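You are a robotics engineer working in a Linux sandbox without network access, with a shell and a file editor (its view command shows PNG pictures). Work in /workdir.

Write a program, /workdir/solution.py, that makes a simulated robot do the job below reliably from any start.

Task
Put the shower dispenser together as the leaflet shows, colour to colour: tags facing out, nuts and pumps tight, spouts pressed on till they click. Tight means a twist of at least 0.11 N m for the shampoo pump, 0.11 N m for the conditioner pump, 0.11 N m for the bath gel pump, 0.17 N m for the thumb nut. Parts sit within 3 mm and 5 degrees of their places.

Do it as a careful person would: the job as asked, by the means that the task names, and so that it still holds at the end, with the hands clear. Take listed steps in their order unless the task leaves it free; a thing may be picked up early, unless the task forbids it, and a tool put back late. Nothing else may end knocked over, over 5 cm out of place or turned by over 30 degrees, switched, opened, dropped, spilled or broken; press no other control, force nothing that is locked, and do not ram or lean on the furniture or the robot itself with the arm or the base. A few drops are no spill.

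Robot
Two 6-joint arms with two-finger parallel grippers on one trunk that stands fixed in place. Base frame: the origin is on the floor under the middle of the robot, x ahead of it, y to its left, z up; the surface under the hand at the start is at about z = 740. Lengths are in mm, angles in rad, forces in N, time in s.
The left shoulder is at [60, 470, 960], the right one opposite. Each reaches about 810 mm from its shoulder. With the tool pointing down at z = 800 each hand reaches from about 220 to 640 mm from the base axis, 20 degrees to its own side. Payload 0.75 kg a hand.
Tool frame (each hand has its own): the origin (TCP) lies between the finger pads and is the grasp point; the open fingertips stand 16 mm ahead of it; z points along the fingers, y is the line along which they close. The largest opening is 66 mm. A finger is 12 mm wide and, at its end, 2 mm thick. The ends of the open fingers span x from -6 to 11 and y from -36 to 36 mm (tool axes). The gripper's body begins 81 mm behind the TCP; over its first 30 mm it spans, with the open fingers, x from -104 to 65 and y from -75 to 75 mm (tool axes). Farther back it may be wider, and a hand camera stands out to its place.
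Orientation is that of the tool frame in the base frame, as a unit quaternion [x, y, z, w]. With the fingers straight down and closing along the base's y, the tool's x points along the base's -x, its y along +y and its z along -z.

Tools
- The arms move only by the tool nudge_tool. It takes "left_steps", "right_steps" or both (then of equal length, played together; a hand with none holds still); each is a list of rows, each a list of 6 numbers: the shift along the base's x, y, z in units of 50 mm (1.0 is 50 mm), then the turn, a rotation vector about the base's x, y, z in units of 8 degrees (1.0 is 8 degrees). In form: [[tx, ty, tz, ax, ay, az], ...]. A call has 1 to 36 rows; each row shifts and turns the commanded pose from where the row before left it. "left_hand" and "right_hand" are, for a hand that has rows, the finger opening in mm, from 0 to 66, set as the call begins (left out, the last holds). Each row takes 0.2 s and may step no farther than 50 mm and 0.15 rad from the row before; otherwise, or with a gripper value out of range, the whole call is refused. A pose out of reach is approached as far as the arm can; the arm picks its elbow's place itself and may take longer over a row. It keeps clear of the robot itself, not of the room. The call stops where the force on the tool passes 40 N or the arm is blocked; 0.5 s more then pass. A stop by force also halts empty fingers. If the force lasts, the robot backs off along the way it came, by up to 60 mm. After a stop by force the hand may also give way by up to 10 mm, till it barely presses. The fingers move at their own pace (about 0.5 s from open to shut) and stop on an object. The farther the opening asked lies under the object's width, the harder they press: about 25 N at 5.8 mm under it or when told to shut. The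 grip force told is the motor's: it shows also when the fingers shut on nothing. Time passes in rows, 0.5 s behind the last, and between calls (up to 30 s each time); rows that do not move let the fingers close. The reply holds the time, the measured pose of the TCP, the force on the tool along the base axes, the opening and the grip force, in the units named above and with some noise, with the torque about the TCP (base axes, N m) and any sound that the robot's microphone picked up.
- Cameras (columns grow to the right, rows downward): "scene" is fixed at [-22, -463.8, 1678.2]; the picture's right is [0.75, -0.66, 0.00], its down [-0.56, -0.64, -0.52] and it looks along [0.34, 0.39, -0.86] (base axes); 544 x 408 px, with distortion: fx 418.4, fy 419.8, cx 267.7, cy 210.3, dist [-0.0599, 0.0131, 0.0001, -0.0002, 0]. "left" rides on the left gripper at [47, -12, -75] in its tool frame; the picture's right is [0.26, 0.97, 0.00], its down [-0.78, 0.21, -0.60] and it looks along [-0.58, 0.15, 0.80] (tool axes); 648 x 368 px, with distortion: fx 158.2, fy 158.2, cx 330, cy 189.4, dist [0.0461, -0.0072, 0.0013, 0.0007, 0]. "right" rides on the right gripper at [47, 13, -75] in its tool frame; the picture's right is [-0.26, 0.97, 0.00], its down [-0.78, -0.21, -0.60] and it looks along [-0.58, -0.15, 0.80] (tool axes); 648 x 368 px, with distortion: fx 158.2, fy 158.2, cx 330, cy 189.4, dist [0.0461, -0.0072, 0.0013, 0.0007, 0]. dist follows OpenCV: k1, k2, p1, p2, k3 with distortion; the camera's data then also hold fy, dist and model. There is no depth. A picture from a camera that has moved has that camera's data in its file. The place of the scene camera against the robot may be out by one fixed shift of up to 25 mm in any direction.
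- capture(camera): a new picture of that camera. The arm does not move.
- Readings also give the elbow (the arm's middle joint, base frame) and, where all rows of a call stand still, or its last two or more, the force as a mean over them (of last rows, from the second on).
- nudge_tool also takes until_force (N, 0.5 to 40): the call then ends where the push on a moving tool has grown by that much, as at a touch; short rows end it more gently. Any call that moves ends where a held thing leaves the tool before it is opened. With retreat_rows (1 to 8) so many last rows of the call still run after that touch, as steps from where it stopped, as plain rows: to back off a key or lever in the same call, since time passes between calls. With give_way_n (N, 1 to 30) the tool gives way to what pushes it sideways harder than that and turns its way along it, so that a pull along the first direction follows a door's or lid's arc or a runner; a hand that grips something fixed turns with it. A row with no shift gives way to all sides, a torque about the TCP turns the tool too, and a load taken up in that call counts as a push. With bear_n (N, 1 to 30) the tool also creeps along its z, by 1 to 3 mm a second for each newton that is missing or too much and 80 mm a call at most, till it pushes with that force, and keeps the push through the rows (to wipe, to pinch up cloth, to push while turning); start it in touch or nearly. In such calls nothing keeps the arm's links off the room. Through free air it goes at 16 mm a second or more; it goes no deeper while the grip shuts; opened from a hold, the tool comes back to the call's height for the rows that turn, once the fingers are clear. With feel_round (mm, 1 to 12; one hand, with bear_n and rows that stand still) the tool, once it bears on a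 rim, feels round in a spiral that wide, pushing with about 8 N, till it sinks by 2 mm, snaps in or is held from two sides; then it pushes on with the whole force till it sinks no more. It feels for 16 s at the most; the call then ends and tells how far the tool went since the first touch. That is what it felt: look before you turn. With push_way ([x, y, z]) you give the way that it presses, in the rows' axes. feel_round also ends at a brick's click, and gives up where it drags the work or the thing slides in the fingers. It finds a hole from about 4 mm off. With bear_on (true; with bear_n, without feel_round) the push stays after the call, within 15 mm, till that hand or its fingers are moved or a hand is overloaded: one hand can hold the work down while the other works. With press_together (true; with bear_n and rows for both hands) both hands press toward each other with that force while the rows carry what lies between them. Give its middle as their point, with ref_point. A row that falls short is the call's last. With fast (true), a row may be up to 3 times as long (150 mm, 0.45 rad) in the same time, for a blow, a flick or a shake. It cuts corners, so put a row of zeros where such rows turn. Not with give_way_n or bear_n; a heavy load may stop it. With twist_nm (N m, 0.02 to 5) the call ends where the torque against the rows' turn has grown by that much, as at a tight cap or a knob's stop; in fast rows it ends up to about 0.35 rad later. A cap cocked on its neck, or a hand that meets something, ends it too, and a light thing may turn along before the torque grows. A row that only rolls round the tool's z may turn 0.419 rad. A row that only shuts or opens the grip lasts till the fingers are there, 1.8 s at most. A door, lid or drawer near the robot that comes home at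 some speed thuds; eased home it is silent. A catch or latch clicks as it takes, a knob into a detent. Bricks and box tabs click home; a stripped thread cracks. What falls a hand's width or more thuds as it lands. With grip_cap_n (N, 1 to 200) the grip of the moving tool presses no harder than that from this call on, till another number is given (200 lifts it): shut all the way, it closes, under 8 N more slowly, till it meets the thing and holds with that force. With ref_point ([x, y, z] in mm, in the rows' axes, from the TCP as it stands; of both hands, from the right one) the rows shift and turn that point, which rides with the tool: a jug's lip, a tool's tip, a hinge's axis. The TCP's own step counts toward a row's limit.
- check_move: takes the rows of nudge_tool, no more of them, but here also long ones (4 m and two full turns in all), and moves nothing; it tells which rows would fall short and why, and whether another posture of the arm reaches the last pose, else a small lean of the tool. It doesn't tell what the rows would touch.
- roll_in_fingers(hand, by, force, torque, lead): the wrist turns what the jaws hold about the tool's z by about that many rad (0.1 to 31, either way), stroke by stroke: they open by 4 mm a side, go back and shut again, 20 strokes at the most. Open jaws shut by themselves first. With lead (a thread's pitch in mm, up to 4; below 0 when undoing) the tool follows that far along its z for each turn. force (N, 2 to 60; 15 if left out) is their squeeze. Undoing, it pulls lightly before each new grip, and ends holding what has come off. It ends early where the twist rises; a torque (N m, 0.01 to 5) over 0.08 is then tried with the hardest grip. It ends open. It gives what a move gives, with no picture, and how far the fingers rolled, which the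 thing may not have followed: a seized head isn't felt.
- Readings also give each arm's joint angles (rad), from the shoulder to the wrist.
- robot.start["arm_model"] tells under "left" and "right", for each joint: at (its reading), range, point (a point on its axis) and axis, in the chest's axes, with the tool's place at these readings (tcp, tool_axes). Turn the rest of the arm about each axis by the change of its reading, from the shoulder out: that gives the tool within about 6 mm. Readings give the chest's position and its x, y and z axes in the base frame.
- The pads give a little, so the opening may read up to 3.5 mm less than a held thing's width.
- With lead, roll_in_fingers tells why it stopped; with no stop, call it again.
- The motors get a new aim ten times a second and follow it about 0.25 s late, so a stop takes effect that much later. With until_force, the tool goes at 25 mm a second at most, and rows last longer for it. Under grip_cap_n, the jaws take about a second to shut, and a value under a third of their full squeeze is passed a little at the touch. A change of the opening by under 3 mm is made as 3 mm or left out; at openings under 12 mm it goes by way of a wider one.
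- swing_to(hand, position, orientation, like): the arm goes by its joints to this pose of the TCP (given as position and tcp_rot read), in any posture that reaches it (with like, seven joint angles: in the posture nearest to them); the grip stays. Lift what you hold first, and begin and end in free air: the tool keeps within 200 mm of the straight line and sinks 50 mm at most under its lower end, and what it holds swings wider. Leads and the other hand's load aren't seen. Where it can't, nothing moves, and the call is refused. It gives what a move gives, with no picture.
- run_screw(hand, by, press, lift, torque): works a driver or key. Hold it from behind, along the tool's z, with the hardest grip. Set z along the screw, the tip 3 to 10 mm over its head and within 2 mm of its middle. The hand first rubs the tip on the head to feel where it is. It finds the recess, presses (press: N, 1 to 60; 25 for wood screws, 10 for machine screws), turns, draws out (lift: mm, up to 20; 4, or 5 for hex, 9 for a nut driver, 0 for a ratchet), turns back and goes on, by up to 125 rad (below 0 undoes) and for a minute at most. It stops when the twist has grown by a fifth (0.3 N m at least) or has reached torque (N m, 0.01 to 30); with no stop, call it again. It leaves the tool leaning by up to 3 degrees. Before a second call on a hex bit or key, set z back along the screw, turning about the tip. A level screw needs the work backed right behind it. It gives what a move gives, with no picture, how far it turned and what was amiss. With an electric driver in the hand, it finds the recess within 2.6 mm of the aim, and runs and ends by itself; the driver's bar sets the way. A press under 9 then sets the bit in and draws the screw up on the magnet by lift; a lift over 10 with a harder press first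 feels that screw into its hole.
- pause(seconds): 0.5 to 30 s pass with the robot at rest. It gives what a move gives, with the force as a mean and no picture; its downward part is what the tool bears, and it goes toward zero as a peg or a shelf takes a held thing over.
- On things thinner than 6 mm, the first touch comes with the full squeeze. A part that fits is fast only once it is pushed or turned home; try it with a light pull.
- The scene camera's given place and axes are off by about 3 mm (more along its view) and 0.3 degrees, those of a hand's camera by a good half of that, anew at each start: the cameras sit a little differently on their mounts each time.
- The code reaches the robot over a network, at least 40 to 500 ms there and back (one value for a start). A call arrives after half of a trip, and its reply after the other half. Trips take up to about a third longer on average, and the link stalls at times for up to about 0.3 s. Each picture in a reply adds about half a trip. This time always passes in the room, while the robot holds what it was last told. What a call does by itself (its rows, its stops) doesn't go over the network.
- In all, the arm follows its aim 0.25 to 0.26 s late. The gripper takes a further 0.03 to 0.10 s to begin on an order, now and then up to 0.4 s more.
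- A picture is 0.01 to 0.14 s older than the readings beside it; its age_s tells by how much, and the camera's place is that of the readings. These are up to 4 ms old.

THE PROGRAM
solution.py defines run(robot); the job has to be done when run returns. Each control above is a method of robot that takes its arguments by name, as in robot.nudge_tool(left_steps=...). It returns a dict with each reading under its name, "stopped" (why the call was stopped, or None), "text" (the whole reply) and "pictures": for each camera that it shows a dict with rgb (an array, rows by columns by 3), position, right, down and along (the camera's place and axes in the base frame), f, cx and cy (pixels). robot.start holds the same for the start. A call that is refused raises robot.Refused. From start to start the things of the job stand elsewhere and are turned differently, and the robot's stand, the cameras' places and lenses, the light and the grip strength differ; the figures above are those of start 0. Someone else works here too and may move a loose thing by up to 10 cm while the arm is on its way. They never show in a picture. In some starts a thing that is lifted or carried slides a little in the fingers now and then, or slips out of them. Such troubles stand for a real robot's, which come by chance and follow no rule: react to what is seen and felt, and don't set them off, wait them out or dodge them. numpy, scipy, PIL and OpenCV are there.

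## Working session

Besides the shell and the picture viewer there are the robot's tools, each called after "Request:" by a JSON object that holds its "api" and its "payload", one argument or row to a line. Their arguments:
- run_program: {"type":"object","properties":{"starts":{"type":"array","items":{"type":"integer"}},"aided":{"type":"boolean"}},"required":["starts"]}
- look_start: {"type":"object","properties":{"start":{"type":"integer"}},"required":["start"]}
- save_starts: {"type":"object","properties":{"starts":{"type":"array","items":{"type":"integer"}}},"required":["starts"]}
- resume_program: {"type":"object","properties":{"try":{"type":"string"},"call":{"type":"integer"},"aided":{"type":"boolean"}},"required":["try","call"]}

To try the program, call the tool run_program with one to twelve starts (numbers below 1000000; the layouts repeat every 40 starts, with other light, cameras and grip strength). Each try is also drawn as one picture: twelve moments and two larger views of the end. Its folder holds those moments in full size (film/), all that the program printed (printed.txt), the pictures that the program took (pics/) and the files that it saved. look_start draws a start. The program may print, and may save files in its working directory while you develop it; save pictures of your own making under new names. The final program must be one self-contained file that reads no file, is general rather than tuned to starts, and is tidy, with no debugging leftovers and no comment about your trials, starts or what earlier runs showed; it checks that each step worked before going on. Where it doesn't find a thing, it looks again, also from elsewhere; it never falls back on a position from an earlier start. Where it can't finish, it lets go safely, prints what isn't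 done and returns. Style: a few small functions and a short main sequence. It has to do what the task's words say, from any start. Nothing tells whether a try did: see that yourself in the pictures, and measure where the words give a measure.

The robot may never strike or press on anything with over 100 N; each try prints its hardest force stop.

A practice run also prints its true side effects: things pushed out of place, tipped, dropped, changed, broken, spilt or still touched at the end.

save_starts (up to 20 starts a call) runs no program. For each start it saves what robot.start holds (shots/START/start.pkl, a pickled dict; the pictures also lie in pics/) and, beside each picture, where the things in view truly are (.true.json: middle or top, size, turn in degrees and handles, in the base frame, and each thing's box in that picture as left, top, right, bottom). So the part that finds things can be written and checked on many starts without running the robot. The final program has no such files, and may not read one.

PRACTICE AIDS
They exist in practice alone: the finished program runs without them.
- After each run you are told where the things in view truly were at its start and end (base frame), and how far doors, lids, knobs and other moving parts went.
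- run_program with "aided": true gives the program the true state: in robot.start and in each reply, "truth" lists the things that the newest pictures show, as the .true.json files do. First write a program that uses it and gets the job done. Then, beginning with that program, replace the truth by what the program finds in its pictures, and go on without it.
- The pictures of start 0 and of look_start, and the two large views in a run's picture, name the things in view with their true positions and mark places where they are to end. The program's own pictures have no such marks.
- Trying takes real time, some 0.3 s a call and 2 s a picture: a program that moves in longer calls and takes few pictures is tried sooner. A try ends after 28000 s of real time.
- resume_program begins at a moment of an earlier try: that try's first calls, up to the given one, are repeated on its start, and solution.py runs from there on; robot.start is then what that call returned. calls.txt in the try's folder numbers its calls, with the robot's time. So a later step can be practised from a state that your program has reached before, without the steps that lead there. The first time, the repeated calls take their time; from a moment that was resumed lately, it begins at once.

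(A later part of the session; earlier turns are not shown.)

```bash
cd /workdir/src; cat c_vision.py
```

```text
from b_models import *  # DEV

# ---------------------------------------------------------------- fitting shapes to pictures


class Picture:
    """One picture, with the camera's pose as it was given and the things known to stand in the way."""

    def __init__(self, data):
        self.rgb = np.ascontiguousarray(data["rgb"], np.uint8)
        self.size = np.array(self.rgb.shape[1::-1])
        self.focal = np.array([data["f"], data.get("fy", data["f"])])
        self.centre = np.array([data["cx"], data["cy"]]) - 0.5
        self.dist = np.array(data.get("dist", np.zeros(5)), float)
        u, _, v = np.linalg.svd(np.array([data["right"], data["down"], data["along"]], float).T)
        self.given = shift(*data["position"])
        self.given[:3, :3] = u @ v
        self.screens = []

    def pixels(self, points):
        """Where points of the camera's frame show."""
        z = np.maximum(points[..., 2], 1e-3)
        x, y = points[..., 0] / z, points[..., 1] / z
        r = np.minimum(x * x + y * y, 6.5)
        k1, k2, p1, p2 = self.dist[:4]
        g = 1 + k1 * r + k2 * r * r
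        xy = np.stack([x * g + 2 * p1 * x * y + p2 * (r + 2 * x * x), y * g + p1 * (r + 2 * y * y) + 2 * p2 * x * y], -1)
        return np.clip(xy * self.focal + self.centre, -9e3, 9e3)

    def rays(self, pixels):
        xy = ((np.asarray(pixels, float) - self.centre) / self.focal).reshape(-1, 1, 2)
        xy = cv2.undistortPointsIter(xy, np.eye(3), self.dist, None, None, (3, 30, 1e-8))[:, 0]
        return unit(np.c_[xy, np.ones(len(xy))])

    def shows(self, points, screens=None, border=3):
        """Which points of the camera's frame are in the picture and not hidden."""
        uv = self.pixels(points)
        ok = (points[:, 2] > 10) & np.all((uv > border) & (uv < self.size - 1 - border), 1)
        reach, rays = norm(points, axis=1), unit(points)
        for model, pose in self.screens if screens is None else screens:
            near = ok & (norm(np.cross(rays, apply(pose, model.centre)), axis=1) < model.radius)
            if near.any():
                ok[near] = model.cast(inv(pose)[:3, 3], rays[near] @ pose[:3, :3])[0] > reach[near] - 1
        return ok


@lru_cache(4)
def smoothed(picture):
    """The picture a little blurred: as it is, and in linear light."""
    levels = np.linspace(0, 1, 256, dtype=np.float32)
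    return [cv2.GaussianBlur(cv2.LUT(picture.rgb, 255 * levels ** power), (0, 0), 0.6) for power in (1, 2.2)]


def sample(image, pixels):
    return cv2.remap(image, pixels.astype(np.float32), None, cv2.INTER_LINEAR, borderMode=cv2.BORDER_REPLICATE)


def ramp(values, none, full):
    return np.clip((values - none) / (full - none), 0, 1)


HUE = {"green": (-0.7, 1.6, -0.9), "pink": (0.7, -1.6, 0.9), "yellow": (0.2, 0.75, -2.7)}


def likeness(colours, material):
    """For rows of colours taken across an edge: a number that falls where the material ends."""
    r, g, b = np.moveaxis(colours, -1, 0)
    light = r + g + b + 15
    level = light.mean(-1, keepdims=True)
    if material == "black":
        return -light / level
    if material == "white":
        return 3 * b / level
    if material == "bright":
        return -np.cumsum(norm(np.diff(colours, axis=-2, prepend=colours[..., :1, :]), axis=-1), -1) / level
    if material == "pink":
        return 2 * (r + b - 2 * g) / light + 0.15 * ramp(r, 215, 250) * ramp(np.minimum(r, b) - g, 0, 6)
    return {"green": 2 * (g - r), "yellow": r + g - 2 * b}.get(material, 3 * (b - r)) / light


def visible_outline(picture, model, pose, screens=None):
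    """Outline of a model at `pose` in the camera's frame: its points, pixels, normals and materials."""
    i, out, material = model.outline(inv(pose)[:3, 3])
    points, out = apply(pose, model.points[i]), out @ pose[:3, :3].T
    uv = picture.pixels(points)
    along = unit(picture.pixels(points + model.tangent[i] @ pose[:3, :3].T * 0.1) - uv)
    normal = along[:, ::-1] * [1, -1]
    normal *= np.sign(np.sum(normal * (picture.pixels(points + out * 0.1) - uv), 1))[:, None]
    keep = np.unique(np.c_[(uv / 1.5).round(), normal.round()], axis=0, return_index=True)[1]
    aside = out * norm(points, axis=1)[:, None] * 2 / picture.focal[0]
    for s in (-1, 1):
        keep = keep[picture.shows((points + s * aside)[keep], screens)]
    return model.points[i[keep]], uv[keep], normal[keep], material[keep]


def nearest_edges(picture, uv, normal, material, reach):
    """Along each normal: how far off the best edge of that material lies, and how sure it is (0 to 1)."""
    steps = np.arange(-reach - 1.5, reach + 1.6, 0.5)
    line = uv[:, None] + normal[:, None] * steps[:, None]
    beside = (normal[:, ::-1] * [0.8, -0.8])[:, None]
    soft, linear = (sum(sample(image, line + s * beside) for s in (-1, 0, 1)) / 3 for image in smoothed(picture))
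    like = np.zeros(soft.shape[:2])
    for m in set(material):
        like[material == m] = likeness(soft[material == m], m)
        if m in HUE:
            linear[material == m] += (linear[material == m] @ HUE[m])[..., None] * HUE[m]
    slope = norm(linear[:, 1:-3] - linear[:, 3:-1] + linear[:, :-4] - linear[:, 4:], axis=2)
    peak = (slope[:, 1:-1] >= slope[:, :-2]) & (slope[:, 1:-1] > slope[:, 2:])
    steps = steps[3:-3]
    score = np.where(peak, np.minimum(like[:, 1:-5] - like[:, 5:-1], 0.6), 0) * np.exp(-0.5 * (steps / reach) ** 2)
    row, best = np.arange(len(uv)), score.argmax(1)
    a, b, c = (slope[row, best + k] for k in range(3))
    offset = steps[best] + np.clip(0.25 * (a - c) / np.minimum(a - 2 * b + c, -1e-6), -0.25, 0.25)
    return offset, np.clip((score[row, best] - 0.04) / 0.12, 0, 1)


class Fit:
    """The pose that lays a model's outline on the edges of one or more views.

    A view is (picture, pose of the reference frame in the camera's, screens); `spread` is how far
    the guess may be off along and about the axes of the frame `about`, by default its own.
    """

    def __init__(self, views, model, guess, spread, reaches=(6, 4, 3, 2), about=None):
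        self.pose, self.share, self.count, self.information = guess, 0.0, 0, np.zeros((6, 6))
        about = guess if about is None else about
        inner, x, prior = inv(about) @ guess, np.zeros(6), np.diag(1 / np.square(spread))
        for reach in reaches:
            pairs, sure = [], []
            for picture, frame, screens in views:
                points, uv, normal, material = visible_outline(picture, model, frame @ about @ pose_of(x) @ inner, screens)
                if len(uv):
                    offset, weight = nearest_edges(picture, uv, normal, material, reach)
                    pairs.append((picture, frame @ about, apply(inner, points), uv + normal * offset[:, None], normal))
                    sure.extend(weight)
            self.shown = len(sure)
            if len(sure) < 8:
                return
            for softness in (0.5, 0.35, 0.25):
                miss = self.misses(pairs, x + np.eye(7, 6) * 1e-4)
                miss, slopes = miss[6], (miss[:6] - miss[6]) / 1e-4
                weight = np.array(sure) / (1 + (miss / (reach * softness)) ** 2) * 2 / reach ** 2
                information = slopes * weight @ slopes.T
                x -= np.linalg.solve(information + prior, slopes @ (weight * miss) + prior @ x)
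        hit = (np.array(sure) > 0) & (abs(self.misses(pairs, [x])[0]) < 1.2)
        self.pose, self.share, self.count, self.information = about @ pose_of(x) @ inner, hit.mean(), hit.sum(), information

    def worth(self):
        return self.count / (self.shown + 20)

    @staticmethod
    def misses(pairs, sixes):
        steps = np.array([pose_of(x) for x in sixes])
        out = []
        for picture, frame, points, edge, normal in pairs:
            poses = (frame @ steps).transpose(0, 2, 1)
            out.append(np.sum((picture.pixels(points @ poses[:, :3, :3] + poses[:, 3:, :3]) - edge) * normal, -1))
        return np.hstack(out)


def fit_on_table(views, thing, guess, off):
    """Fit a resting thing that may be `off` mm from the guess."""
    spread = [off, off, 1.5, thing.rock, thing.rock, off / thing.model.radius]
    fit = Fit(views, thing.model, guess, spread, (7, 5, 4, 3, 2), shift(*guess[:3, 3]))
    fit.pose = thing.turned_like(fit.pose, guess)
    return fit


def grounded(thing, pose, others):
    """The pose of a resting part, lifted onto the base of the holder or of a stand if it lies over one."""
    middle = apply(pose, thing.model.pieces[0][1].mean(0))
    for other in others if thing.place is not None else ():
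        *size, height = other.solids[0][1::2]
        if isinstance(other, (Holder, TagStand, PumpStand)) and np.all(abs(apply(inv(other.pose), middle)[:2]) < size):
            return shift(z=TABLE + height - thing.bottom(pose)) @ pose
    return pose


def contrast(picture, model, poses):
    """For some poses in the camera's frame, all near the first: how well the outline lies on changes of colour."""
    points, _, normal, material = visible_outline(picture, model, poses[0])
    if not len(points):
        return np.zeros(len(poses))
    poses = np.transpose(poses, (0, 2, 1))
    uv = picture.pixels(points @ poses[:, :3, :3] + poses[:, 3:, :3])
    colours = np.stack([sample(smoothed(picture)[0], uv + step * normal) for step in (-3, -1, 1)], -2)
    change = np.tanh(4 * norm(np.diff(np.log(colours + 10), axis=-2), axis=-1))
    if material[0] in HUE:
        inside = likeness(colours, material[0])[..., 0]
        change[..., 1] *= ramp(inside / max(0.05, np.percentile(inside[0], 75)), 0.1, 0.4)
    return (change @ [-0.2, 1]).mean(1)


def fit_by_contrast(picture, hand, model, guess, spread):
    """The pose in the hand of a part that is shiny or stands before its own colour.

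    spread: how far it may have slid along the tool's axes, swung between the pads and turned about itself.
    """
    def pose(x):
        return shift(*x[:3]) @ swung(guess, x[3]) @ turn(2, x[4])
    rng, best = np.random.default_rng(0), np.zeros((30, 5))
    for step in 0.6 * 0.8 ** np.arange(14):
        trials = np.r_[best, np.repeat(best, 12, 0) + step * rng.standard_cauchy((360, 5))]
        score = contrast(picture, model, [hand @ pose(x * spread) for x in trials]) - 0.02 * norm(trials, axis=1)
        best = trials[np.argsort(-score)[:30]]
    return pose(best[0] * spread)


def fit_by_edges(view, thing, guess):
    """The pose of a part in the hand. It is taken to have slid or swung only if that fits clearly better."""
    def sharpness(fit):
        return contrast(view[0], thing.model, [view[1] @ fit.pose])[0]

    def merit(fit):
        change = six_of(inv(PADS) @ fit.pose @ inv(guess) @ PADS)
        return fit.worth() - 0.025 * norm(change[:3]) - 0.015 * norm(change[3:]) / thing.swing

    fit, down = Fit([view], thing.model, guess, [1.2, 0.3, 0.4, 0.008, 0.008 + thing.swing / 10, 0.015], about=PADS), -guess[:3, 2]
    for good, swing, steps in ((0.7, 0, [0]), (0.9, thing.swing, [-1, 0, 1]), (0.55, thing.swing, [-6, -5, -4, -3, -2, 2, 3, 4, 5, 6])):
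        if fit.share < good:
            guesses = [shift(*slid) @ swung(guess, k * swing) for slid, k in product((0 * down, 4.5 * down, 4.5 * UP), steps)]
            spread = [2, 0.3, 0.6, 0.008, 0.008 + swing, 0.015 + swing / 3]
            fits = [Fit([view], thing.model, other, spread, (8, 6, 4, 3, 2), PADS) for other in guesses]
            fit = max((other for other in fits if merit(other) > merit(fit) + 0.04 and sharpness(other) > sharpness(fit)), key=merit, default=fit)
    note('edges', fit.share, fit.count)  # DEV
    return thing.turned_like(fit.pose, guess) if fit.share > 0.45 else guess


# ---------------------------------------------------------------- finding things by their colours

LEVELS = np.array([4, 11, 17, 24, 31, 50, 75, 100, 118, 160, 215])
WOOD = np.array([0.23, -0.35])
WHOLE_TABLE = (160, 920, -635, 650)  # DEV


def colour_maps(picture):
    """For each material, how much each pixel looks like it (0 to 255), with the wood as white balance."""
    r, g, b = np.moveaxis(np.log(smoothed(picture)[0] + 8), -1, 0)
    red, blue, light = r - g, b - g, g - 4.8
    wood = np.hypot(red - WOOD[0], blue - WOOD[1]) < 0.12
    if wood.mean() > 0.03:
        red, blue, light = (c - np.float32(np.median(c[wood]) - w) for c, w in zip((red, blue, light), (*WOOD, 0)))
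    grey = ramp(np.hypot(red, blue), 0.33, 0.18)
    maps = {"green": ramp(red, -0.1, -0.2) * ramp(blue, -0.15, -0.35), "pink": ramp(red + blue, 0.1, 0.28),
            "yellow": ramp(blue + 1.5 * red - 0.2 * light, -0.09, -0.22) * ramp(red, 0.04, 0.12), "steel": grey,
            "wood": ramp(np.hypot(red - WOOD[0], blue - WOOD[1]), 0.18, 0.1),
            "white": grey * ramp(light, -0.5, 0.1), "slate": grey * ramp(light, 0.4, -0.1), "black": grey * ramp(light, -0.4, -0.9)}
    return {material: (image * 255).astype(np.uint8) for material, image in maps.items()}


def blot(picture, mask, points):
    """Clear the mask where the hull of some points of the camera's frame shows."""
    points = points[points[:, 2] > 0.3 * norm(points, axis=1)]
    if len(points):
        hull = cv2.convexHull(picture.pixels(points).round().astype(np.int32))
        cv2.polylines(cv2.fillConvexPoly(mask, hull, 0), [hull], True, 0, 4)


def spread_out(points, count):
    """Some of the points, as far apart as they can be."""
    chosen, far = [], np.full(len(points), np.inf)
    while len(chosen) < count and far.max(initial=0) > 3:
        chosen.append(points[far.argmax()])
        far = np.minimum(far, norm(points - chosen[-1], axis=1))
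    return chosen


def probes(model, rest):
    """For each material of a resting thing, points in and around it: (level, x and y, weight)."""
    rng, edge, out = np.random.default_rng(0), apply(rest, model.points), {}
    levels = LEVELS + max(0, edge[:, 2].min() // 15 * 15)
    for material in sorted(set(model.material) - {"bright", "unseen", "none"}):
        own = model.material[model.piece] == material
        a = np.sort(rng.choice(np.flatnonzero(own), 6000))
        b = a[np.lexsort((rng.random(len(a)), model.piece[a]))]
        inside = edge[a] + (edge[b] - edge[a]) * rng.uniform(0.05, 0.5, (len(a), 1))
        around = edge[a] + 7 * unit(rng.normal(size=inside.shape) * [1, 1, 0])
        around = around[cKDTree(np.r_[inside, edge[a]][:, :2]).query(around[:, :2])[0] > 5]
        depth = cKDTree(around[:, :2]).query(inside[:, :2])[0]
        for points, weight in ((inside[depth > 6.5], 1), (around, -1)):
            level = levels[abs(points[:, 2:] - levels).argmin(1)]
            chosen = spread_out(np.c_[points[:, :2], level][abs(points[:, 2] - level) < 3.6], 60)
            out.setdefault(material, []).extend((p[2], p[:2], weight / len(chosen)) for p in chosen)
    return out


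class Finder:
    """Lays the colours of some pictures over the table, level by level, and scans them for a shape."""

    def __init__(self, pictures, cameras, area):
        self.pictures, self.cameras, self.area = pictures, cameras, area
        self.maps = [colour_maps(p) for p in pictures]
        self.open = [{kind: np.full(p.size[::-1], 255, np.uint8) for kind in (*BAY, "grey", "high", "low")} for p in pictures]
        for picture, masks in zip(pictures, self.open):
            for (model, pose), kind in product(picture.screens, ("high", "low")):
                for k in range(len(model.pieces)):
                    blot(picture, masks[kind], apply(pose, model.points[model.piece == k]))

    def rule_out(self, thing):
        """Let nothing else be found in the pixels that a known thing explains or hides."""
        for k, (material, _) in enumerate(thing.model.pieces):
            points = apply(thing.pose, thing.model.points[thing.model.piece == k])
            for picture, camera, masks in zip(self.pictures, self.cameras, self.open):
                blot(picture, masks.get(material, masks["grey"]), apply(inv(camera), points))
                blot(picture, masks["low"], apply(inv(camera), points[points[:, 2] > TABLE + 36]))

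    def layer(self, material, level, cell, pad):
        """The share of the views that show the material, for each cell at that height."""
        x, y = (np.arange(low + (1.5 - pad) * cell, high + (pad + 4) * cell, 4 * cell) for low, high in (self.area[:2], self.area[2:]))
        grid = np.stack(np.meshgrid(x, y, TABLE + level, indexing="ij"), -1)[:, :, 0]
        total = np.zeros((2, 4 * len(x), 4 * len(y)), np.float32)
        for picture, camera, maps, masks in zip(self.pictures, self.cameras, self.maps, self.open):
            points = apply(inv(camera), grid)
            weight = (points[..., 2] > 0.3 * norm(points, axis=-1)) * (300 / np.clip(norm(points, axis=-1), 200, 600)) ** 3
            uv, weight = (cv2.resize(a.astype(np.float32), None, fx=4, fy=4) for a in (picture.pixels(points), weight))
            weight *= cv2.remap(masks.get(material, masks["grey"]) & masks["low" if level < 36 else "high"], uv, None, cv2.INTER_NEAREST)
            total[0] += weight * cv2.remap(maps[material], uv, None, cv2.INTER_LINEAR)
            total[1] += weight
        return cv2.GaussianBlur(((total[0] / 255 + 3) / (total[1] + 10)) ** 2, (0, 0), 0.5)

    def table_edge(self):
        """The x at which the wood begins."""
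        rows = (self.layer("wood", 0, 5.0, 0) > 0.5).sum(1)
        return self.area[0] + 5.0 * np.argmax(rows > 0.3 * rows.max())

    def scan(self, thing, rest, count=4):
        """The likeliest poses of a thing that rests in a given way, each with its score."""
        cell, spots = (3.0 if thing.model.radius < 80 else 6.0), probes(thing.model, rest)
        pad = int(max(norm(xy) for group in spots.values() for _, xy, _ in group) / cell) + 2
        layers = {(m, level): self.layer(m, level, cell, pad) for m in spots for level in {spot[0] for spot in spots[m]}}
        nx, ny = (int((high - low) / cell) for low, high in (self.area[:2], self.area[2:]))
        span = 2 * np.pi / (len(thing.alike) if abs(rest[2, 2]) > 0.9 else 1)
        best, best_yaw = np.zeros((nx, ny), np.float32), np.zeros((nx, ny))
        for yaw in np.arange(0, span, 2 / pad):
            score, spin = 1, turn(2, yaw)[:2, :2] / cell
            for material, group in spots.items():
                match = np.zeros((nx, ny), np.float32)
                for level, xy, weight in group:
                    i, j = (spin @ xy + pad).round().astype(int)
                    cv2.scaleAdd(layers[material, level][i:i + nx, j:j + ny], weight, match, match)
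                score = score * np.maximum(match if material == thing.model.material[0] else 0.4 + match, 0)
            best_yaw[score > best] = yaw
            best = np.maximum(best, score)
        found = []
        for _ in range(count):
            i, j = np.unravel_index(best.argmax(), best.shape)
            found.append((best[i, j], on_table(self.area[0] + i * cell, self.area[2] + j * cell, best_yaw[i, j]) @ rest))
            cv2.circle(best, (int(j), int(i)), 6, 0, -1)
        return found

    def best_views(self, points, others):
        """The views that show some points best."""
        views = []
        for picture, camera in zip(self.pictures, self.cameras):
            seen = apply(inv(camera), points[::len(points) // 30])
            screens = picture.screens + [(other.model, inv(camera) @ other.pose) for other in others]
            shown = picture.shows(seen, screens).mean() if picture.shows(seen, []).mean() > 0.3 else 0
            views.append((shown ** 2 / norm(seen, axis=1).mean(), (picture, inv(camera), screens)))
        return [view for worth, view in sorted(views, key=lambda v: -v[0])[:3] if worth > 0]

    def find(self, thing, rests, others, least):
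        """The best pose for a thing at which that share of its outline is seen; None if there is none."""
        best = (0.03, None)
        for score, pose in sorted((c for rest in rests for c in self.scan(thing, rest)), key=lambda c: -c[0])[:8]:
            score *= 0.3 ** any(norm(gap(pose, wrong)[:2]) < 15 for wrong in thing.not_at)
            if score > max(best[0], 0.4 * (least < 0.4)):
                fit = fit_on_table(self.best_views(apply(pose, thing.model.points), others), thing, grounded(thing, pose, others), 6)
                if fit.share > least and score * fit.share ** 2 > best[0]:
                    best = (score * fit.share ** 2, fit.pose)
                    self.last = np.array([score, fit.share])  # DEV
        return best[1]

    def find_propped(self, thing, others):
        """The pose of a coloured part that lies any way up, on or against other things; None if there is none."""
        model, cell, rng, fits = thing.model, 3.0, np.random.default_rng(0), []
        space = np.stack([self.layer(model.material[0], z, cell, 0) for z in np.arange(0, 230, cell)], -1)
        corner, body = np.array([self.area[0], self.area[2], TABLE]), model.points[model.material[model.piece] == model.material[0]]
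        core, turns = 0.85 * (rng.choice(body, 90) - body.mean(0)), Rotation.random(1500, 0)
        blobs = gaussian_filter(space, np.median(core.std(0)) / cell, mode="constant")
        for _ in range(3):
            peak = np.array(np.unravel_index(blobs.argmax(), blobs.shape))
            views = self.best_views(corner + cell * peak + core / 2, others) if blobs.max() > 0.03 else []
            blobs[tuple(slice(max(0, k - 12), k + 12) for k in peak)] = 0
            spots, cores = np.tile(peak * 1.0, (1500, 1)), core @ turns.inv().as_matrix() / cell
            for step in (2, 2, 1.5, 1.5, 1, 1, 1, 0.5, 0.5, 0.5):
                trials = np.array([spots, spots + step * rng.normal(size=spots.shape)])
                score = map_coordinates(space, np.moveaxis(trials[:, :, None] + cores, -1, 0), order=0).mean(2)
                spots = trials[score.argmax(0), range(1500)]
            for k in np.argsort(-score.max(0))[:120 * bool(views)]:
                about = shift(*corner + cell * spots[k])
                guess = about @ pose_of([0, 0, 0, *turns[k].as_rotvec()]) @ shift(*-body.mean(0))
                fits.append(Fit(views, model, guess, [5, 5, 5, 0.3, 0.3, 0.3], (7, 7, 5, 4, 3, 2), about))
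        best = max(fits, key=Fit.worth, default=None)
        if best: note('propped', thing.name, best.share, best.count, six_of(best.pose) / UNITS)  # DEV
        return best.pose if best and best.worth() > 0.47 else None
```

```bash
cd /workdir/src; cat d_arm.py f_bench.py
```

```text
from c_vision import *  # DEV

# ---------------------------------------------------------------- calibration and arm control


JITTER = np.array([1.2, 1.8, 2.5, 2.5, 3, 3.5]) / 1000
STIFFNESS = np.array([43, 265, 227, 78, 37, 10.4]) * 1000


class Trouble(Exception):
    """A step that did not work."""


class Stopped(Trouble):
    """A move that the robot ended early."""


class Moved(Trouble):
    """The holder has been moved."""


class OutOfReach(Trouble):
    """A step for which there is no room."""


class Calibration:
    """Kalman filter over what the joint readings hide, with the holder as its landmark.

    For each arm: six joint offsets, six droops under weight, the camera's shift and turn on its
    mount and the shoulder's on the trunk. Then the holder's x, y and yaw.
    """

    PART = {"left": slice(0, 24), "right": slice(24, 48)}

    def __init__(self):
        arm = np.r_[np.array([1.2, 1.2, 1.2, 2.5, 1.5, 2.5]) * DEG, np.array([0, 0.05, 0.1, 0.3, 0.3, 0]) * DEG,
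                    1.7, 1.7, 2.4, [0.2 * DEG] * 3, 3, 3, 2, [0.3 * DEG] * 3]
        self.x = np.zeros(51)
        self.cov = np.diag(np.r_[arm, arm, 0, 0, 0] ** 2)

    def state(self, side, x=None):
        return (self.x if x is None else x)[self.PART[side]].reshape(4, 6)

    def holder(self, x=None):
        return on_table(*(self.x if x is None else x)[48:])

    def loosen_holder(self, by, pose=None):
        """Allow for the holder standing that many mm off."""
        self.cov[48:, 48:] += np.diag([by, by, by / 150]) ** 2
        if pose is not None:
            self.x[48:] = *pose[:2, 3], yaw_of(pose)

    def bend(self, side, q, x=None):
        offsets, droops = self.state(side, x)[:2]
        return offsets + droops * weight_torque(q)

    def trunk(self, side, x=None):
        return shift(*SHOULDER[side]) @ pose_of(self.state(side, x)[3]) @ shift(*-SHOULDER[side])

    def tool(self, side, q, x=None):
        return self.trunk(side, x) @ forward(side, q + self.bend(side, q, x))

    def mount(self, arm, x=None):
        return arm.mount @ pose_of(self.state(arm.side, x)[2])

    def camera(self, picture, x=None):
        return self.tool(picture.arm.side, picture.q, x) @ self.mount(picture.arm, x)

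    def loosen_joints(self, side):
        """Allow for what the model misses from one posture to the next."""
        offsets = np.arange(6) + self.PART[side].start
        self.cov[offsets, offsets] += (0.05 * DEG) ** 2

    def learn(self, expected, fit):
        """Take in a fit in the camera's frame; expected(x) is the pose that a state foretells for it.

        A miss that is too large to be the arm's is put down to the holder having been moved.
        """
        def miss(x):
            return six_of(inv(fit.pose) @ expected(x))
        noise = inv(fit.information + np.eye(6) * 1e-6) * 3 + np.diag(np.r_[[0.3] * 3, [0.1 * DEG] * 3] ** 2)
        x = self.x
        for _ in range(3):
            now = miss(x)
            slopes = np.array([(miss(x + e * 1e-5) - now) / 1e-5 for e in np.eye(len(x))]).T
            if x is self.x: surprise = now @ inv(slopes @ self.cov @ slopes.T + noise) @ now  # DEV
            if x is self.x and now @ inv(slopes @ self.cov @ slopes.T + noise) @ now > 35:
                self.loosen_holder(norm(now * [1, 1, 0, 0, 0, 150]))
            gain = self.cov @ slopes.T @ inv(slopes @ self.cov @ slopes.T + noise)
            x = self.x - gain @ (now + slopes @ (self.x - x))
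        note('learn', fit.share, fit.count, 'before', miss(self.x) / UNITS, 'holder', x[48:] / [1, 1, DEG], 'chi', round(surprise))  # DEV
        self.x, self.cov = x, self.cov - gain @ slopes @ self.cov


class Arm:
    """Moves one arm through joint angles, allowing for the slack that friction leaves in each joint."""

    def __init__(self, robot, side, calibration):
        self.robot, self.side, self.calibration = robot, side, calibration
        self.sounds, self.held, self.in_hand, self.parked = "", None, None, False
        self.take(robot.start)
        self.slack, self.slack_cov = np.ones((6, 2)), np.array([np.diag([0, 0.2]) ** 2] * 6)
        self.start_anew()
        self.mount = inv(forward(side, self.q)) @ Picture(robot.start["pictures"][side]).given
        self.pictures = 0

    def start_anew(self):
        """The robot has made the measured pose its commanded one."""
        self.aim, self.heading, self.slack[:, 0] = self.q + self.sag(self.q), np.zeros(6), 0
        self.slack_cov[:, 0, 0] += 0.003 ** 2
        self.bare_slack = self.slack.copy()

    def take(self, reply):
        side = self.side
        q = np.delete(reply[side + "_joint angles"], 2) * ([1] * 6 if side == "right" else [-1, 1, 1, -1, 1, -1])
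        read = shift(*reply[side + "_position"])
        read[:3, :3] = Rotation.from_quat(reply[side + "_tcp_rot"]).as_matrix()
        fine = inverse(side, moved(read, gap(read, forward(side, q)) * [0, 0, 0, 0.5, 0.5, 0.5]))
        self.q = q if fine is None or abs(fine - q).max() > 0.05 else fine
        self.opening, self.grip = reply[side + "_gripper_width"], reply[side + "_grasp_force"]
        self.reply, self.sounds = reply, self.sounds + str(reply.get("heard") or "")

    def tool(self, q=None):
        return self.calibration.tool(self.side, self.q if q is None else q)

    def joints(self, tool, margin=0.03):
        """The joint readings at which the tool truly has this pose; None where it cannot."""
        q = inverse(self.side, inv(self.calibration.trunk(self.side)) @ tool)
        if q is not None:
            q = q - self.calibration.bend(self.side, q - self.calibration.state(self.side)[0])
            if np.all((q > JOINT_LOW + margin) & (q < JOINT_HIGH - margin)):
                return q
        return None

    def path(self, tools):
        """Joint readings for some poses; the arm waits out those that it cannot reach."""
        path = [self.q]
        for tool in tools:
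            q = self.joints(tool, -0.03)
            path.append(path[-1] if q is None else q)
        return path[1:]

    def play(self, q):
        return ([2.2, 10.5, 7.5, 2, 3.5, 3] + [0, 1.25, 0, 3, 3, 0] * abs(weight_torque(q))) / 1000

    def sag(self, q):
        return [0, -3.3, -1.2, -5, -5, 0] * weight_torque(q) / 1000

    def aim_for(self, q):
        return q + self.sag(q) + self.slack[:, 0] + self.slack[:, 1] * self.heading * self.play(q)

    def send(self, aims, opening=None, **options):
        rows = []
        for a, b in zip([self.aim, *aims], aims):
            step = gap(forward(self.side, a), forward(self.side, b))
            only_rolls = abs(b - a)[:5].max() < 1e-6
            n = int(max(norm(step[:3]) / 49, norm(step[3:]) / (0.41 if only_rolls else 0.147))) + 1
            rows += [(step / n / [50, 50, 50, 8 * DEG, 8 * DEG, 8 * DEG]).tolist()] * n
        if opening is not None:
            options[self.side + "_hand"] = float(opening)
        for i in range(0, len(rows), 36):
            self.take(self.robot.nudge_tool(**{self.side + "_steps": rows[i:i + 36]}, **options))
            if self.reply["stopped"]:
                note('STOPPED', self.reply["stopped"])  # DEV
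                self.start_anew()
                raise Stopped(f"the {self.side} arm was stopped: {self.reply['stopped']}")
        self.aim = np.array(aims[-1])
        if any(key.startswith(self.side + " hand out of reach") for key in self.reply):
            raise Trouble(f"the {self.side} arm fell short")

    def follow(self, path, push=None, **options):
        """Go through joint readings, one a row: in touch with a push (N), or in free air, which tells more about the slack."""
        start, aims = self.q, []
        for a, b, force in zip([start, *path], path, np.broadcast_to(0 if push is None else push, (len(path), 3))):
            self.heading = np.where(abs(b - a) > 2e-4, np.sign(b - a), self.heading)
            aims.append(self.aim_for(b) + force @ jacobian(self.side, b)[:3] / STIFFNESS)
        self.send(aims + aims[-1:], **options)
        if push is None:
            travel = min(abs(self.q - start).max(), 0.5)
            for j, (lag, play) in enumerate(zip(self.aim - self.q - self.sag(self.q), self.play(self.q))):
                cov = self.slack_cov[j] + np.diag([play * 0.15, 0.03]) ** 2 * (travel + 0.05)
                h = np.array([1, self.heading[j] * play])
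                gain = cov @ h / (h @ cov @ h + JITTER[j] ** 2)
                self.slack[j] += gain * (lag - h @ self.slack[j])
                self.slack_cov[j] = cov - np.outer(gain, h @ cov)

    def sweep(self, a, b, step=42.0, straight=False):
        """Joint readings from a to b, evenly spaced in the joints or along the tool's straight way."""
        if straight:
            path = [self.joints(tool, -0.03) for tool in line(self.tool(a), self.tool(b), step)]
            return None if any(q is None for q in path) or abs(np.diff([a, *path], axis=0)).max() > 0.3 else path
        tools = [forward(self.side, a + (b - a) * t) for t in np.linspace(0, 1, 7)]
        fastest = max(max(norm(g[:3]), norm(g[3:]) * 330) for g in map(gap, tools, tools[1:])) * 6
        return list(np.linspace(a, b, int(fastest / step) + 2)[1:])

    def go(self, goal, step=25.0, push=None):
        """Go straight to a pose; with a push (N), bear down with that much at the end."""
        path = self.path(line(self.tool(), goal, step))
        self.follow(path, None if push is None else np.linspace(0, -push * UP, len(path) + 1)[1:])

    def settle(self, goal, within=0.8, tries=4):
        """Correct till the tool is that near to a pose."""
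        for k in range(tries):
            miss = gap(self.tool(), goal)
            if norm(miss * [1, 1, 0.4, 30, 30, 30]) < within:
                break
            self.go(goal)
        note('settle', k, gap(self.tool(), goal) / [1, 1, 1, DEG, DEG, DEG])  # DEV

    def swing(self, axis, grip, first, last, step, **options):
        """Carry a grip round the z of `axis` from one angle to another."""
        path, aims = self.path([axis @ turn(2, a) @ grip for a in np.linspace(first, last, int(abs(last - first) / step) + 2)]), []
        for a, b in zip(path, path[1:]):
            self.heading = np.clip((b - a) / step / 0.02, -1, 1)
            aims.append(self.aim_for(b))
        self.send(aims, **options)

    def angle_round(self, axis, grip, first, last):
        """At which angle of a swing the tool stands."""
        angles = np.linspace(first, last, 25)
        paths = [(self.joints(axis @ turn(2, a) @ grip, -0.1), a) for a in angles]
        near = min((norm(q - self.q), a) for q, a in paths if q is not None)[1]
        return near + yaw_of(inv(axis @ turn(2, near)) @ self.tool() @ inv(grip))

    def outward(self):
        """The level directions away from the shoulder and round it."""
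        out = unit((self.tool()[:3, 3] - SHOULDER[self.side]) * [1, 1, 0])
        return out, np.cross(UP, out)

    def rake(self, tool, size, rock):
        """Bear down and zigzag across a pose, away from the shoulder: that way the joints leave the hand free to drop."""
        (out, aside), phases = self.outward(), np.r_[0, 0, np.linspace(0, 7 * np.pi, 29)]
        path = self.path([moved(tool, [*size * ((a / 10 - 1) * out + np.sin(a) * aside), 0, 0, rock * np.sin(a * 4 / 7)]) for a in phases])
        self.follow(path, 0.3 * (out + np.outer(np.cos(phases), aside)) - 3 * UP)

    def hold(self, thing, in_hand=None):
        """Note what the fingers hold now; its weight changes the slack."""
        self.held, self.in_hand, self.held_width, self.tries = thing, in_hand, self.opening, 0
        if thing is None:
            self.slack = self.bare_slack
        else:
            self.bare_slack = self.slack.copy()
            self.slack_cov[1:5, 0, 0] += 0.004 ** 2 * isinstance(thing, (Refill, Plate))

    def relax(self, opening=None):
        """Stop pushing any way."""
        self.heading = np.zeros(6)
        self.send([self.aim_for(self.q)] * 2, opening)

    def jaws(self, opening):
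        """Open or shut the fingers, and wait till they are there."""
        if opening:
            self.relax(opening)
        else:
            self.send([self.aim] * 2, 0)
        for _ in range(3):
            if self.grip < 12 if opening == 0 else abs(self.opening - opening) > 3:
                self.send([self.aim])

    def look(self):
        picture = Picture(self.robot.capture(camera=self.side)["pictures"][self.side])
        self.pictures += 1
        mount = inv(forward(self.side, self.q)) @ picture.given
        self.mount = moved(self.mount, gap(self.mount, mount) / self.pictures)
        self.q = inverse(self.side, picture.given @ inv(self.mount))
        picture.arm, picture.q = self, self.q
        picture.screens = [(fingers(round(self.opening)), inv(self.calibration.mount(self)))]
        return picture
from e_plan import *  # DEV

# ---------------------------------------------------------------- what is where

PRODUCT = {"green": "shampoo", "pink": "conditioner", "yellow": "bath gel"}
MIDDLE_OF_TABLE, NEAR_SIDE = (180, 750, -400, 400), (100, 450, -600, 600)
HOLDER_VIEWS = ((50, 15, 0, 0), (30, 10, 55, 0), (90, 30, 45, 45), (70, 30, 0, 0), (30, 10, -55, 0), (90, 30, -45, -45))
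TABLE_VIEWS = ((270, 130), (420, 130), (560, 150), (570, 450), (420, 450), (260, 450))


class Bench:
    """The two arms and all that is known of the things on the table."""

    def __init__(self, robot):
        def three(kind, y, z):
            return [kind(f"{PRODUCT[colour]} {kind.__name__.lower()}", shift(x, y, z), colour) for colour, x in BAY.items()]
        self.robot, self.calibration, self.waiting, self.edge, self.trouble = robot, Calibration(), [], 0.0, None
        self.arms = [Arm(robot, side, self.calibration) for side in SHOULDER]
        self.holder, self.plate = Holder("holder", np.eye(4)), Plate("lock plate", shift(0, ROW, 121.5))
        self.stand, self.plate_rest = PumpStand("pump stand"), PlateRest("plate rest")
        tags, refills, pumps, spouts = three(Tag, CLIP, 8), three(Refill, ROW, 8), three(Pump, ROW, 132), three(Spout, ROW, 158)
        nuts = [Nut("thumb nut", shift(x, ROW, 127.5)) for x in (-POST, POST)]
        self.steps = [tags, refills, [self.plate], nuts, pumps, spouts]
        self.things = [self.holder, Leaflet("leaflet"), Roll("roll"), self.stand, self.plate, self.plate_rest,
                       TagStand("tag stand"), *refills, *pumps, *spouts, *tags, *nuts]

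    def known(self, *but):
        """The things whose poses are known; those that sit on the holder go with it."""
        for thing in self.things:
            if thing.seat is not None:
                thing.pose = self.calibration.holder() @ thing.seat
        return [thing for thing in self.things if thing.pose is not None and thing not in but]

    def built(self):
        return self.holder, *(thing for thing in self.things if thing.done)

    def room(self, *but):
        return Room([(thing, thing.pose) for thing in self.known(*but)], self.edge)

    def loose_parts(self):
        return [thing for thing in self.known() if thing.place is not None and thing.seat is None]

    def view(self, picture, *but):
        """A picture as a view of the base frame, with all that may hide a thing in it."""
        frame = inv(self.calibration.camera(picture))
        return picture, frame, picture.screens + [(thing.model, frame @ thing.pose) for thing in self.known(*but)]


def move(bench, arm, q, opening=None):
    """Take an arm, with what it holds, to some joint readings."""
    paths = (route(bench.room(), arm, arm.q, q, opening or arm.opening, arm.held, arm.in_hand, tries) for tries in (0, 2000) if q is not None)
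    path = next(filter(None, paths), None)
    if path is None:
        raise Trouble(f"the {arm.side} arm finds no clear way")
    arm.parked = False
    arm.follow(path, opening=opening if arm.held is None else None)


def park(bench, but=None):
    for arm in bench.arms:
        if not arm.parked and arm is not but:
            move(bench, arm, home(arm))
            arm.parked = True


def travel(bench, arm, q, opening=None):
    """Move an arm once the other has made way."""
    park(bench, arm)
    move(bench, arm, q, opening)


def bearing(arm, point):
    return np.arctan2(*(point[:2] - SHOULDER[arm.side][:2])[::-1])


def look_from(bench, places, opening=14):
    """A picture from the first of some (arm, tool pose) that can be got to: a list of one, or of none."""
    room = bench.room()
    for arm, tool in places:
        q = arm.joints(tool, [0.1, 0.1, 0.1, 0.1, 0.15, 0.1])
        if q is not None and room.clearance(arm, q, opening) > 15 and route(room, arm, arm.q, q, opening, arm.held, arm.in_hand):
            travel(bench, arm, q, opening)
            return [arm.look()]
    return []


def stances(arm, spot, yaw, lean=0, aside=0.0):
    """Poses of a hand at a spot, leaning out more and more."""
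    return [(arm, shift(*spot) @ tool_down(yaw, lean * DEG, bearing(arm, spot) + aside)) for lean in range(lean, 66, 8)]


def look_at(bench, point, normal):
    """A close picture of a point, from the side that a normal tells."""
    def cost(place):
        arm, tool = place
        sight = point - apply(tool, arm.mount[:3, 3])
        return norm(sight) / 40 + leaning(tool) + arm.parked + norm(point - SHOULDER[arm.side]) / 100 - 12 * min(-unit(sight) @ normal, 0.65) - sight[0] / 200
    places = [(arm, shift(*point) @ tool_down(yaw * DEG, lean * DEG, bearing(arm, point)) @ shift(0.66 * far, 0, -far))
              for arm, far, yaw, lean in product(bench.arms, (65, 110, 170), range(0, 360, 20), (0, 15, 30, 45, 60))]
    return look_from(bench, sorted(places, key=cost), 66)


@lru_cache(1)
def joined(things):
    """One model of the holder and the parts on it."""
    return Model([(material, apply(thing.place, corners)) for thing in things for material, corners in thing.model.pieces], 2.5)


def fit_holder(bench, view, guesses, reaches=(10, 8, 6, 4, 3, 2)):
    """The holder's pose in the camera's frame, from the best of some guesses in the base frame."""
    picture, frame, screens = view
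    fits = [Fit([(picture, np.eye(4), screens)], joined(bench.built()), frame @ guess, [10] * 3 + [0.06] * 3, reaches) for guess in guesses]
    return max(fits, key=Fit.worth)


def sight_holder(bench, picture, camera):
    """Where one picture shows the holder: a list of one pose, or of none.

    It looks much the same one bay to either side, so that is tried too.
    """
    found, view = Finder([picture], [camera], MIDDLE_OF_TABLE).scan(bench.holder, np.eye(4), 2), (picture, inv(camera), None)
    guesses = [pose @ spin @ shift(y=y) for (_, pose), spin, y in product(found, spins(2), (-12, 0, 12))]
    if bench.holder.seat is not None:
        guesses += [bench.calibration.holder() @ shift(x, y) for x, y in product((-22, 0, 22), repeat=2)]
    fit = fit_holder(bench, view, guesses)
    fit = fit_holder(bench, view, [camera @ fit.pose @ shift(x) for x in BAY.values()])
    note('sight holder', fit.share, fit.count, six_of(camera @ fit.pose) / UNITS)  # DEV
    return [camera @ fit.pose] if fit.share > 0.6 and fit.count > 80 else []


def watch_holder(bench, picture, anywhere=False):
    """Refine the calibration by a picture of the holder. Tells whether it was there; None if too little of it is in view."""
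    calibration, view = bench.calibration, bench.view(picture, *bench.built())
    guesses = sight_holder(bench, picture, calibration.camera(picture)) if anywhere else [calibration.holder()]
    if not guesses:
        return False
    fit = fit_holder(bench, view, guesses, (6, 4, 3, 2))
    if fit.share < 0.68:
        wide = fit_holder(bench, view, guesses + [guesses[0] @ shift(*12 * spin[:2, 0]) for spin in spins(4)])
        fit = wide if wide.worth() > max(0.48, fit.worth() + 0.1) else fit
    if fit.worth() < 0.4:
        note('holder unseen', fit.share, fit.count, fit.shown)  # DEV
        return False if fit.shown > 100 and fit.share < 0.33 else None
    calibration.loosen_joints(picture.arm.side)
    calibration.learn(lambda x: inv(calibration.camera(picture, x)) @ calibration.holder(x), fit)
    return True


def find_holder_again(bench):
    """Look where the holder has got to."""
    for normal in (UP, *-np.eye(3)[:2], np.eye(3)[1]):
        for picture in look_at(bench, apply(bench.calibration.holder(), (0, -40, 130)), normal):
            bench.calibration.loosen_holder(20)
            if watch_holder(bench, picture, True) or watch_holder(bench, picture):
                return
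    raise Trouble("the holder is not to be seen")


def check_holder(bench, picture, crept=0.5):
    before = bench.calibration.holder()
    bench.calibration.loosen_holder(crept)
    if watch_holder(bench, picture) is False or norm(gap(before, bench.calibration.holder())[:2]) > 15:
        raise Moved("the holder is not where it was")


def watch_fingers(bench, picture):
    """Refine the camera's place on the hand by how it shows the fingers."""
    def expected(x=None):
        return inv(bench.calibration.mount(picture.arm, x))
    model = picture.screens[0][0]
    bench.calibration.learn(expected, Fit([(picture, np.eye(4), [])], model, expected(), [1.5] * 3 + [0.003] * 3, (10, 6, 4, 3, 2)))
    picture.screens = [(model, expected())]


def calibrate(bench, arm):
    """Look at the holder from several sides, to learn where the hand truly is."""
    good = 0
    for back, lean, yaw, aside in HOLDER_VIEWS * 2:
        centre = bench.calibration.holder()[:3, 3]
        way, beyond = bearing(arm, centre), max(0, norm((centre - SHOULDER[arm.side])[:2]) - 670)
        spot = centre + apply(turn(2, way) @ shift(-beyond) @ turn(2, aside * DEG), (-back, 0, 200))
        for picture in look_from(bench, stances(arm, spot, way + yaw * DEG, lean, aside * DEG), 66 if good % 3 else 30):
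            watch_fingers(bench, picture)
            good += bool(good and watch_holder(bench, picture) or watch_holder(bench, picture, True))
        if good == len(HOLDER_VIEWS):
            return
    if good < 3:
        raise Trouble(f"the {arm.side} camera does not show the holder")


def table_views(bench, arm):
    out = np.sign(SHOULDER[arm.side][1])
    for x, y in TABLE_VIEWS:
        yield from look_from(bench, stances(arm, np.array([x, y * out, 980]), -15 * DEG * out))


def find_holder(bench, picture):
    """Find roughly where the holder stands, by the scene camera's picture or else by the hands' cameras."""
    for view in chain([picture], *(table_views(bench, arm) for arm in bench.arms)):
        for pose in sight_holder(bench, view, view.given):
            bench.holder.seat = np.eye(4)
            return bench.calibration.loosen_holder(30, pose)
    raise Trouble("the holder is not to be seen")


def find_things(bench, pictures, things, area):
    """Look for some things in pictures: first the plain cases, lying the usual way, then the others."""
    finder = Finder(pictures, [bench.calibration.camera(picture) for picture in pictures], area)
    for thing in bench.known():
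        finder.rule_out(thing)
    for (least, ways), thing in product([(0.62, 1), (0.44, None)] + [(0.25, None)] * (len(pictures) > 2), things):
        if thing.pose is None and least < 0.4 and thing.last_seen is not None and thing.model.material[0] in BAY:
            thing.pose = finder.find_propped(thing, bench.known())
        if thing.pose is None:
            thing.pose = finder.find(thing, thing.rests[:ways], bench.known(), least)
            if thing.pose is not None:
                note('found', thing.name, finder.last, six_of(thing.pose) / UNITS)  # DEV
                finder.rule_out(thing)


def take_stock(bench):
    """Look over the whole table for everything that is not on the holder."""
    pictures = [picture for arm in bench.arms[::-1] for picture in table_views(bench, arm)]
    loose = [thing for thing in bench.things if thing.seat is None and thing is not bench.plate_rest]
    for thing in loose:
        thing.pose = thing.pose if isinstance(thing, Fixture) else None
    bench.edge = Finder(pictures, list(map(bench.calibration.camera, pictures)), NEAR_SIDE).table_edge()
    note('edge', bench.edge)  # DEV
    find_things(bench, pictures, loose, (bench.edge - 15, 920, -635, 650))


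def get_bearings(bench):
    park(bench)
    find_holder(bench, Picture(bench.robot.capture(camera="scene")["pictures"]["scene"]))
    for arm in bench.arms:
        calibrate(bench, arm)
    take_stock(bench)
    if bench.plate.pose is not None:
        bench.plate_rest.pose = bench.plate.pose @ inv(Plate.rests[0])
```

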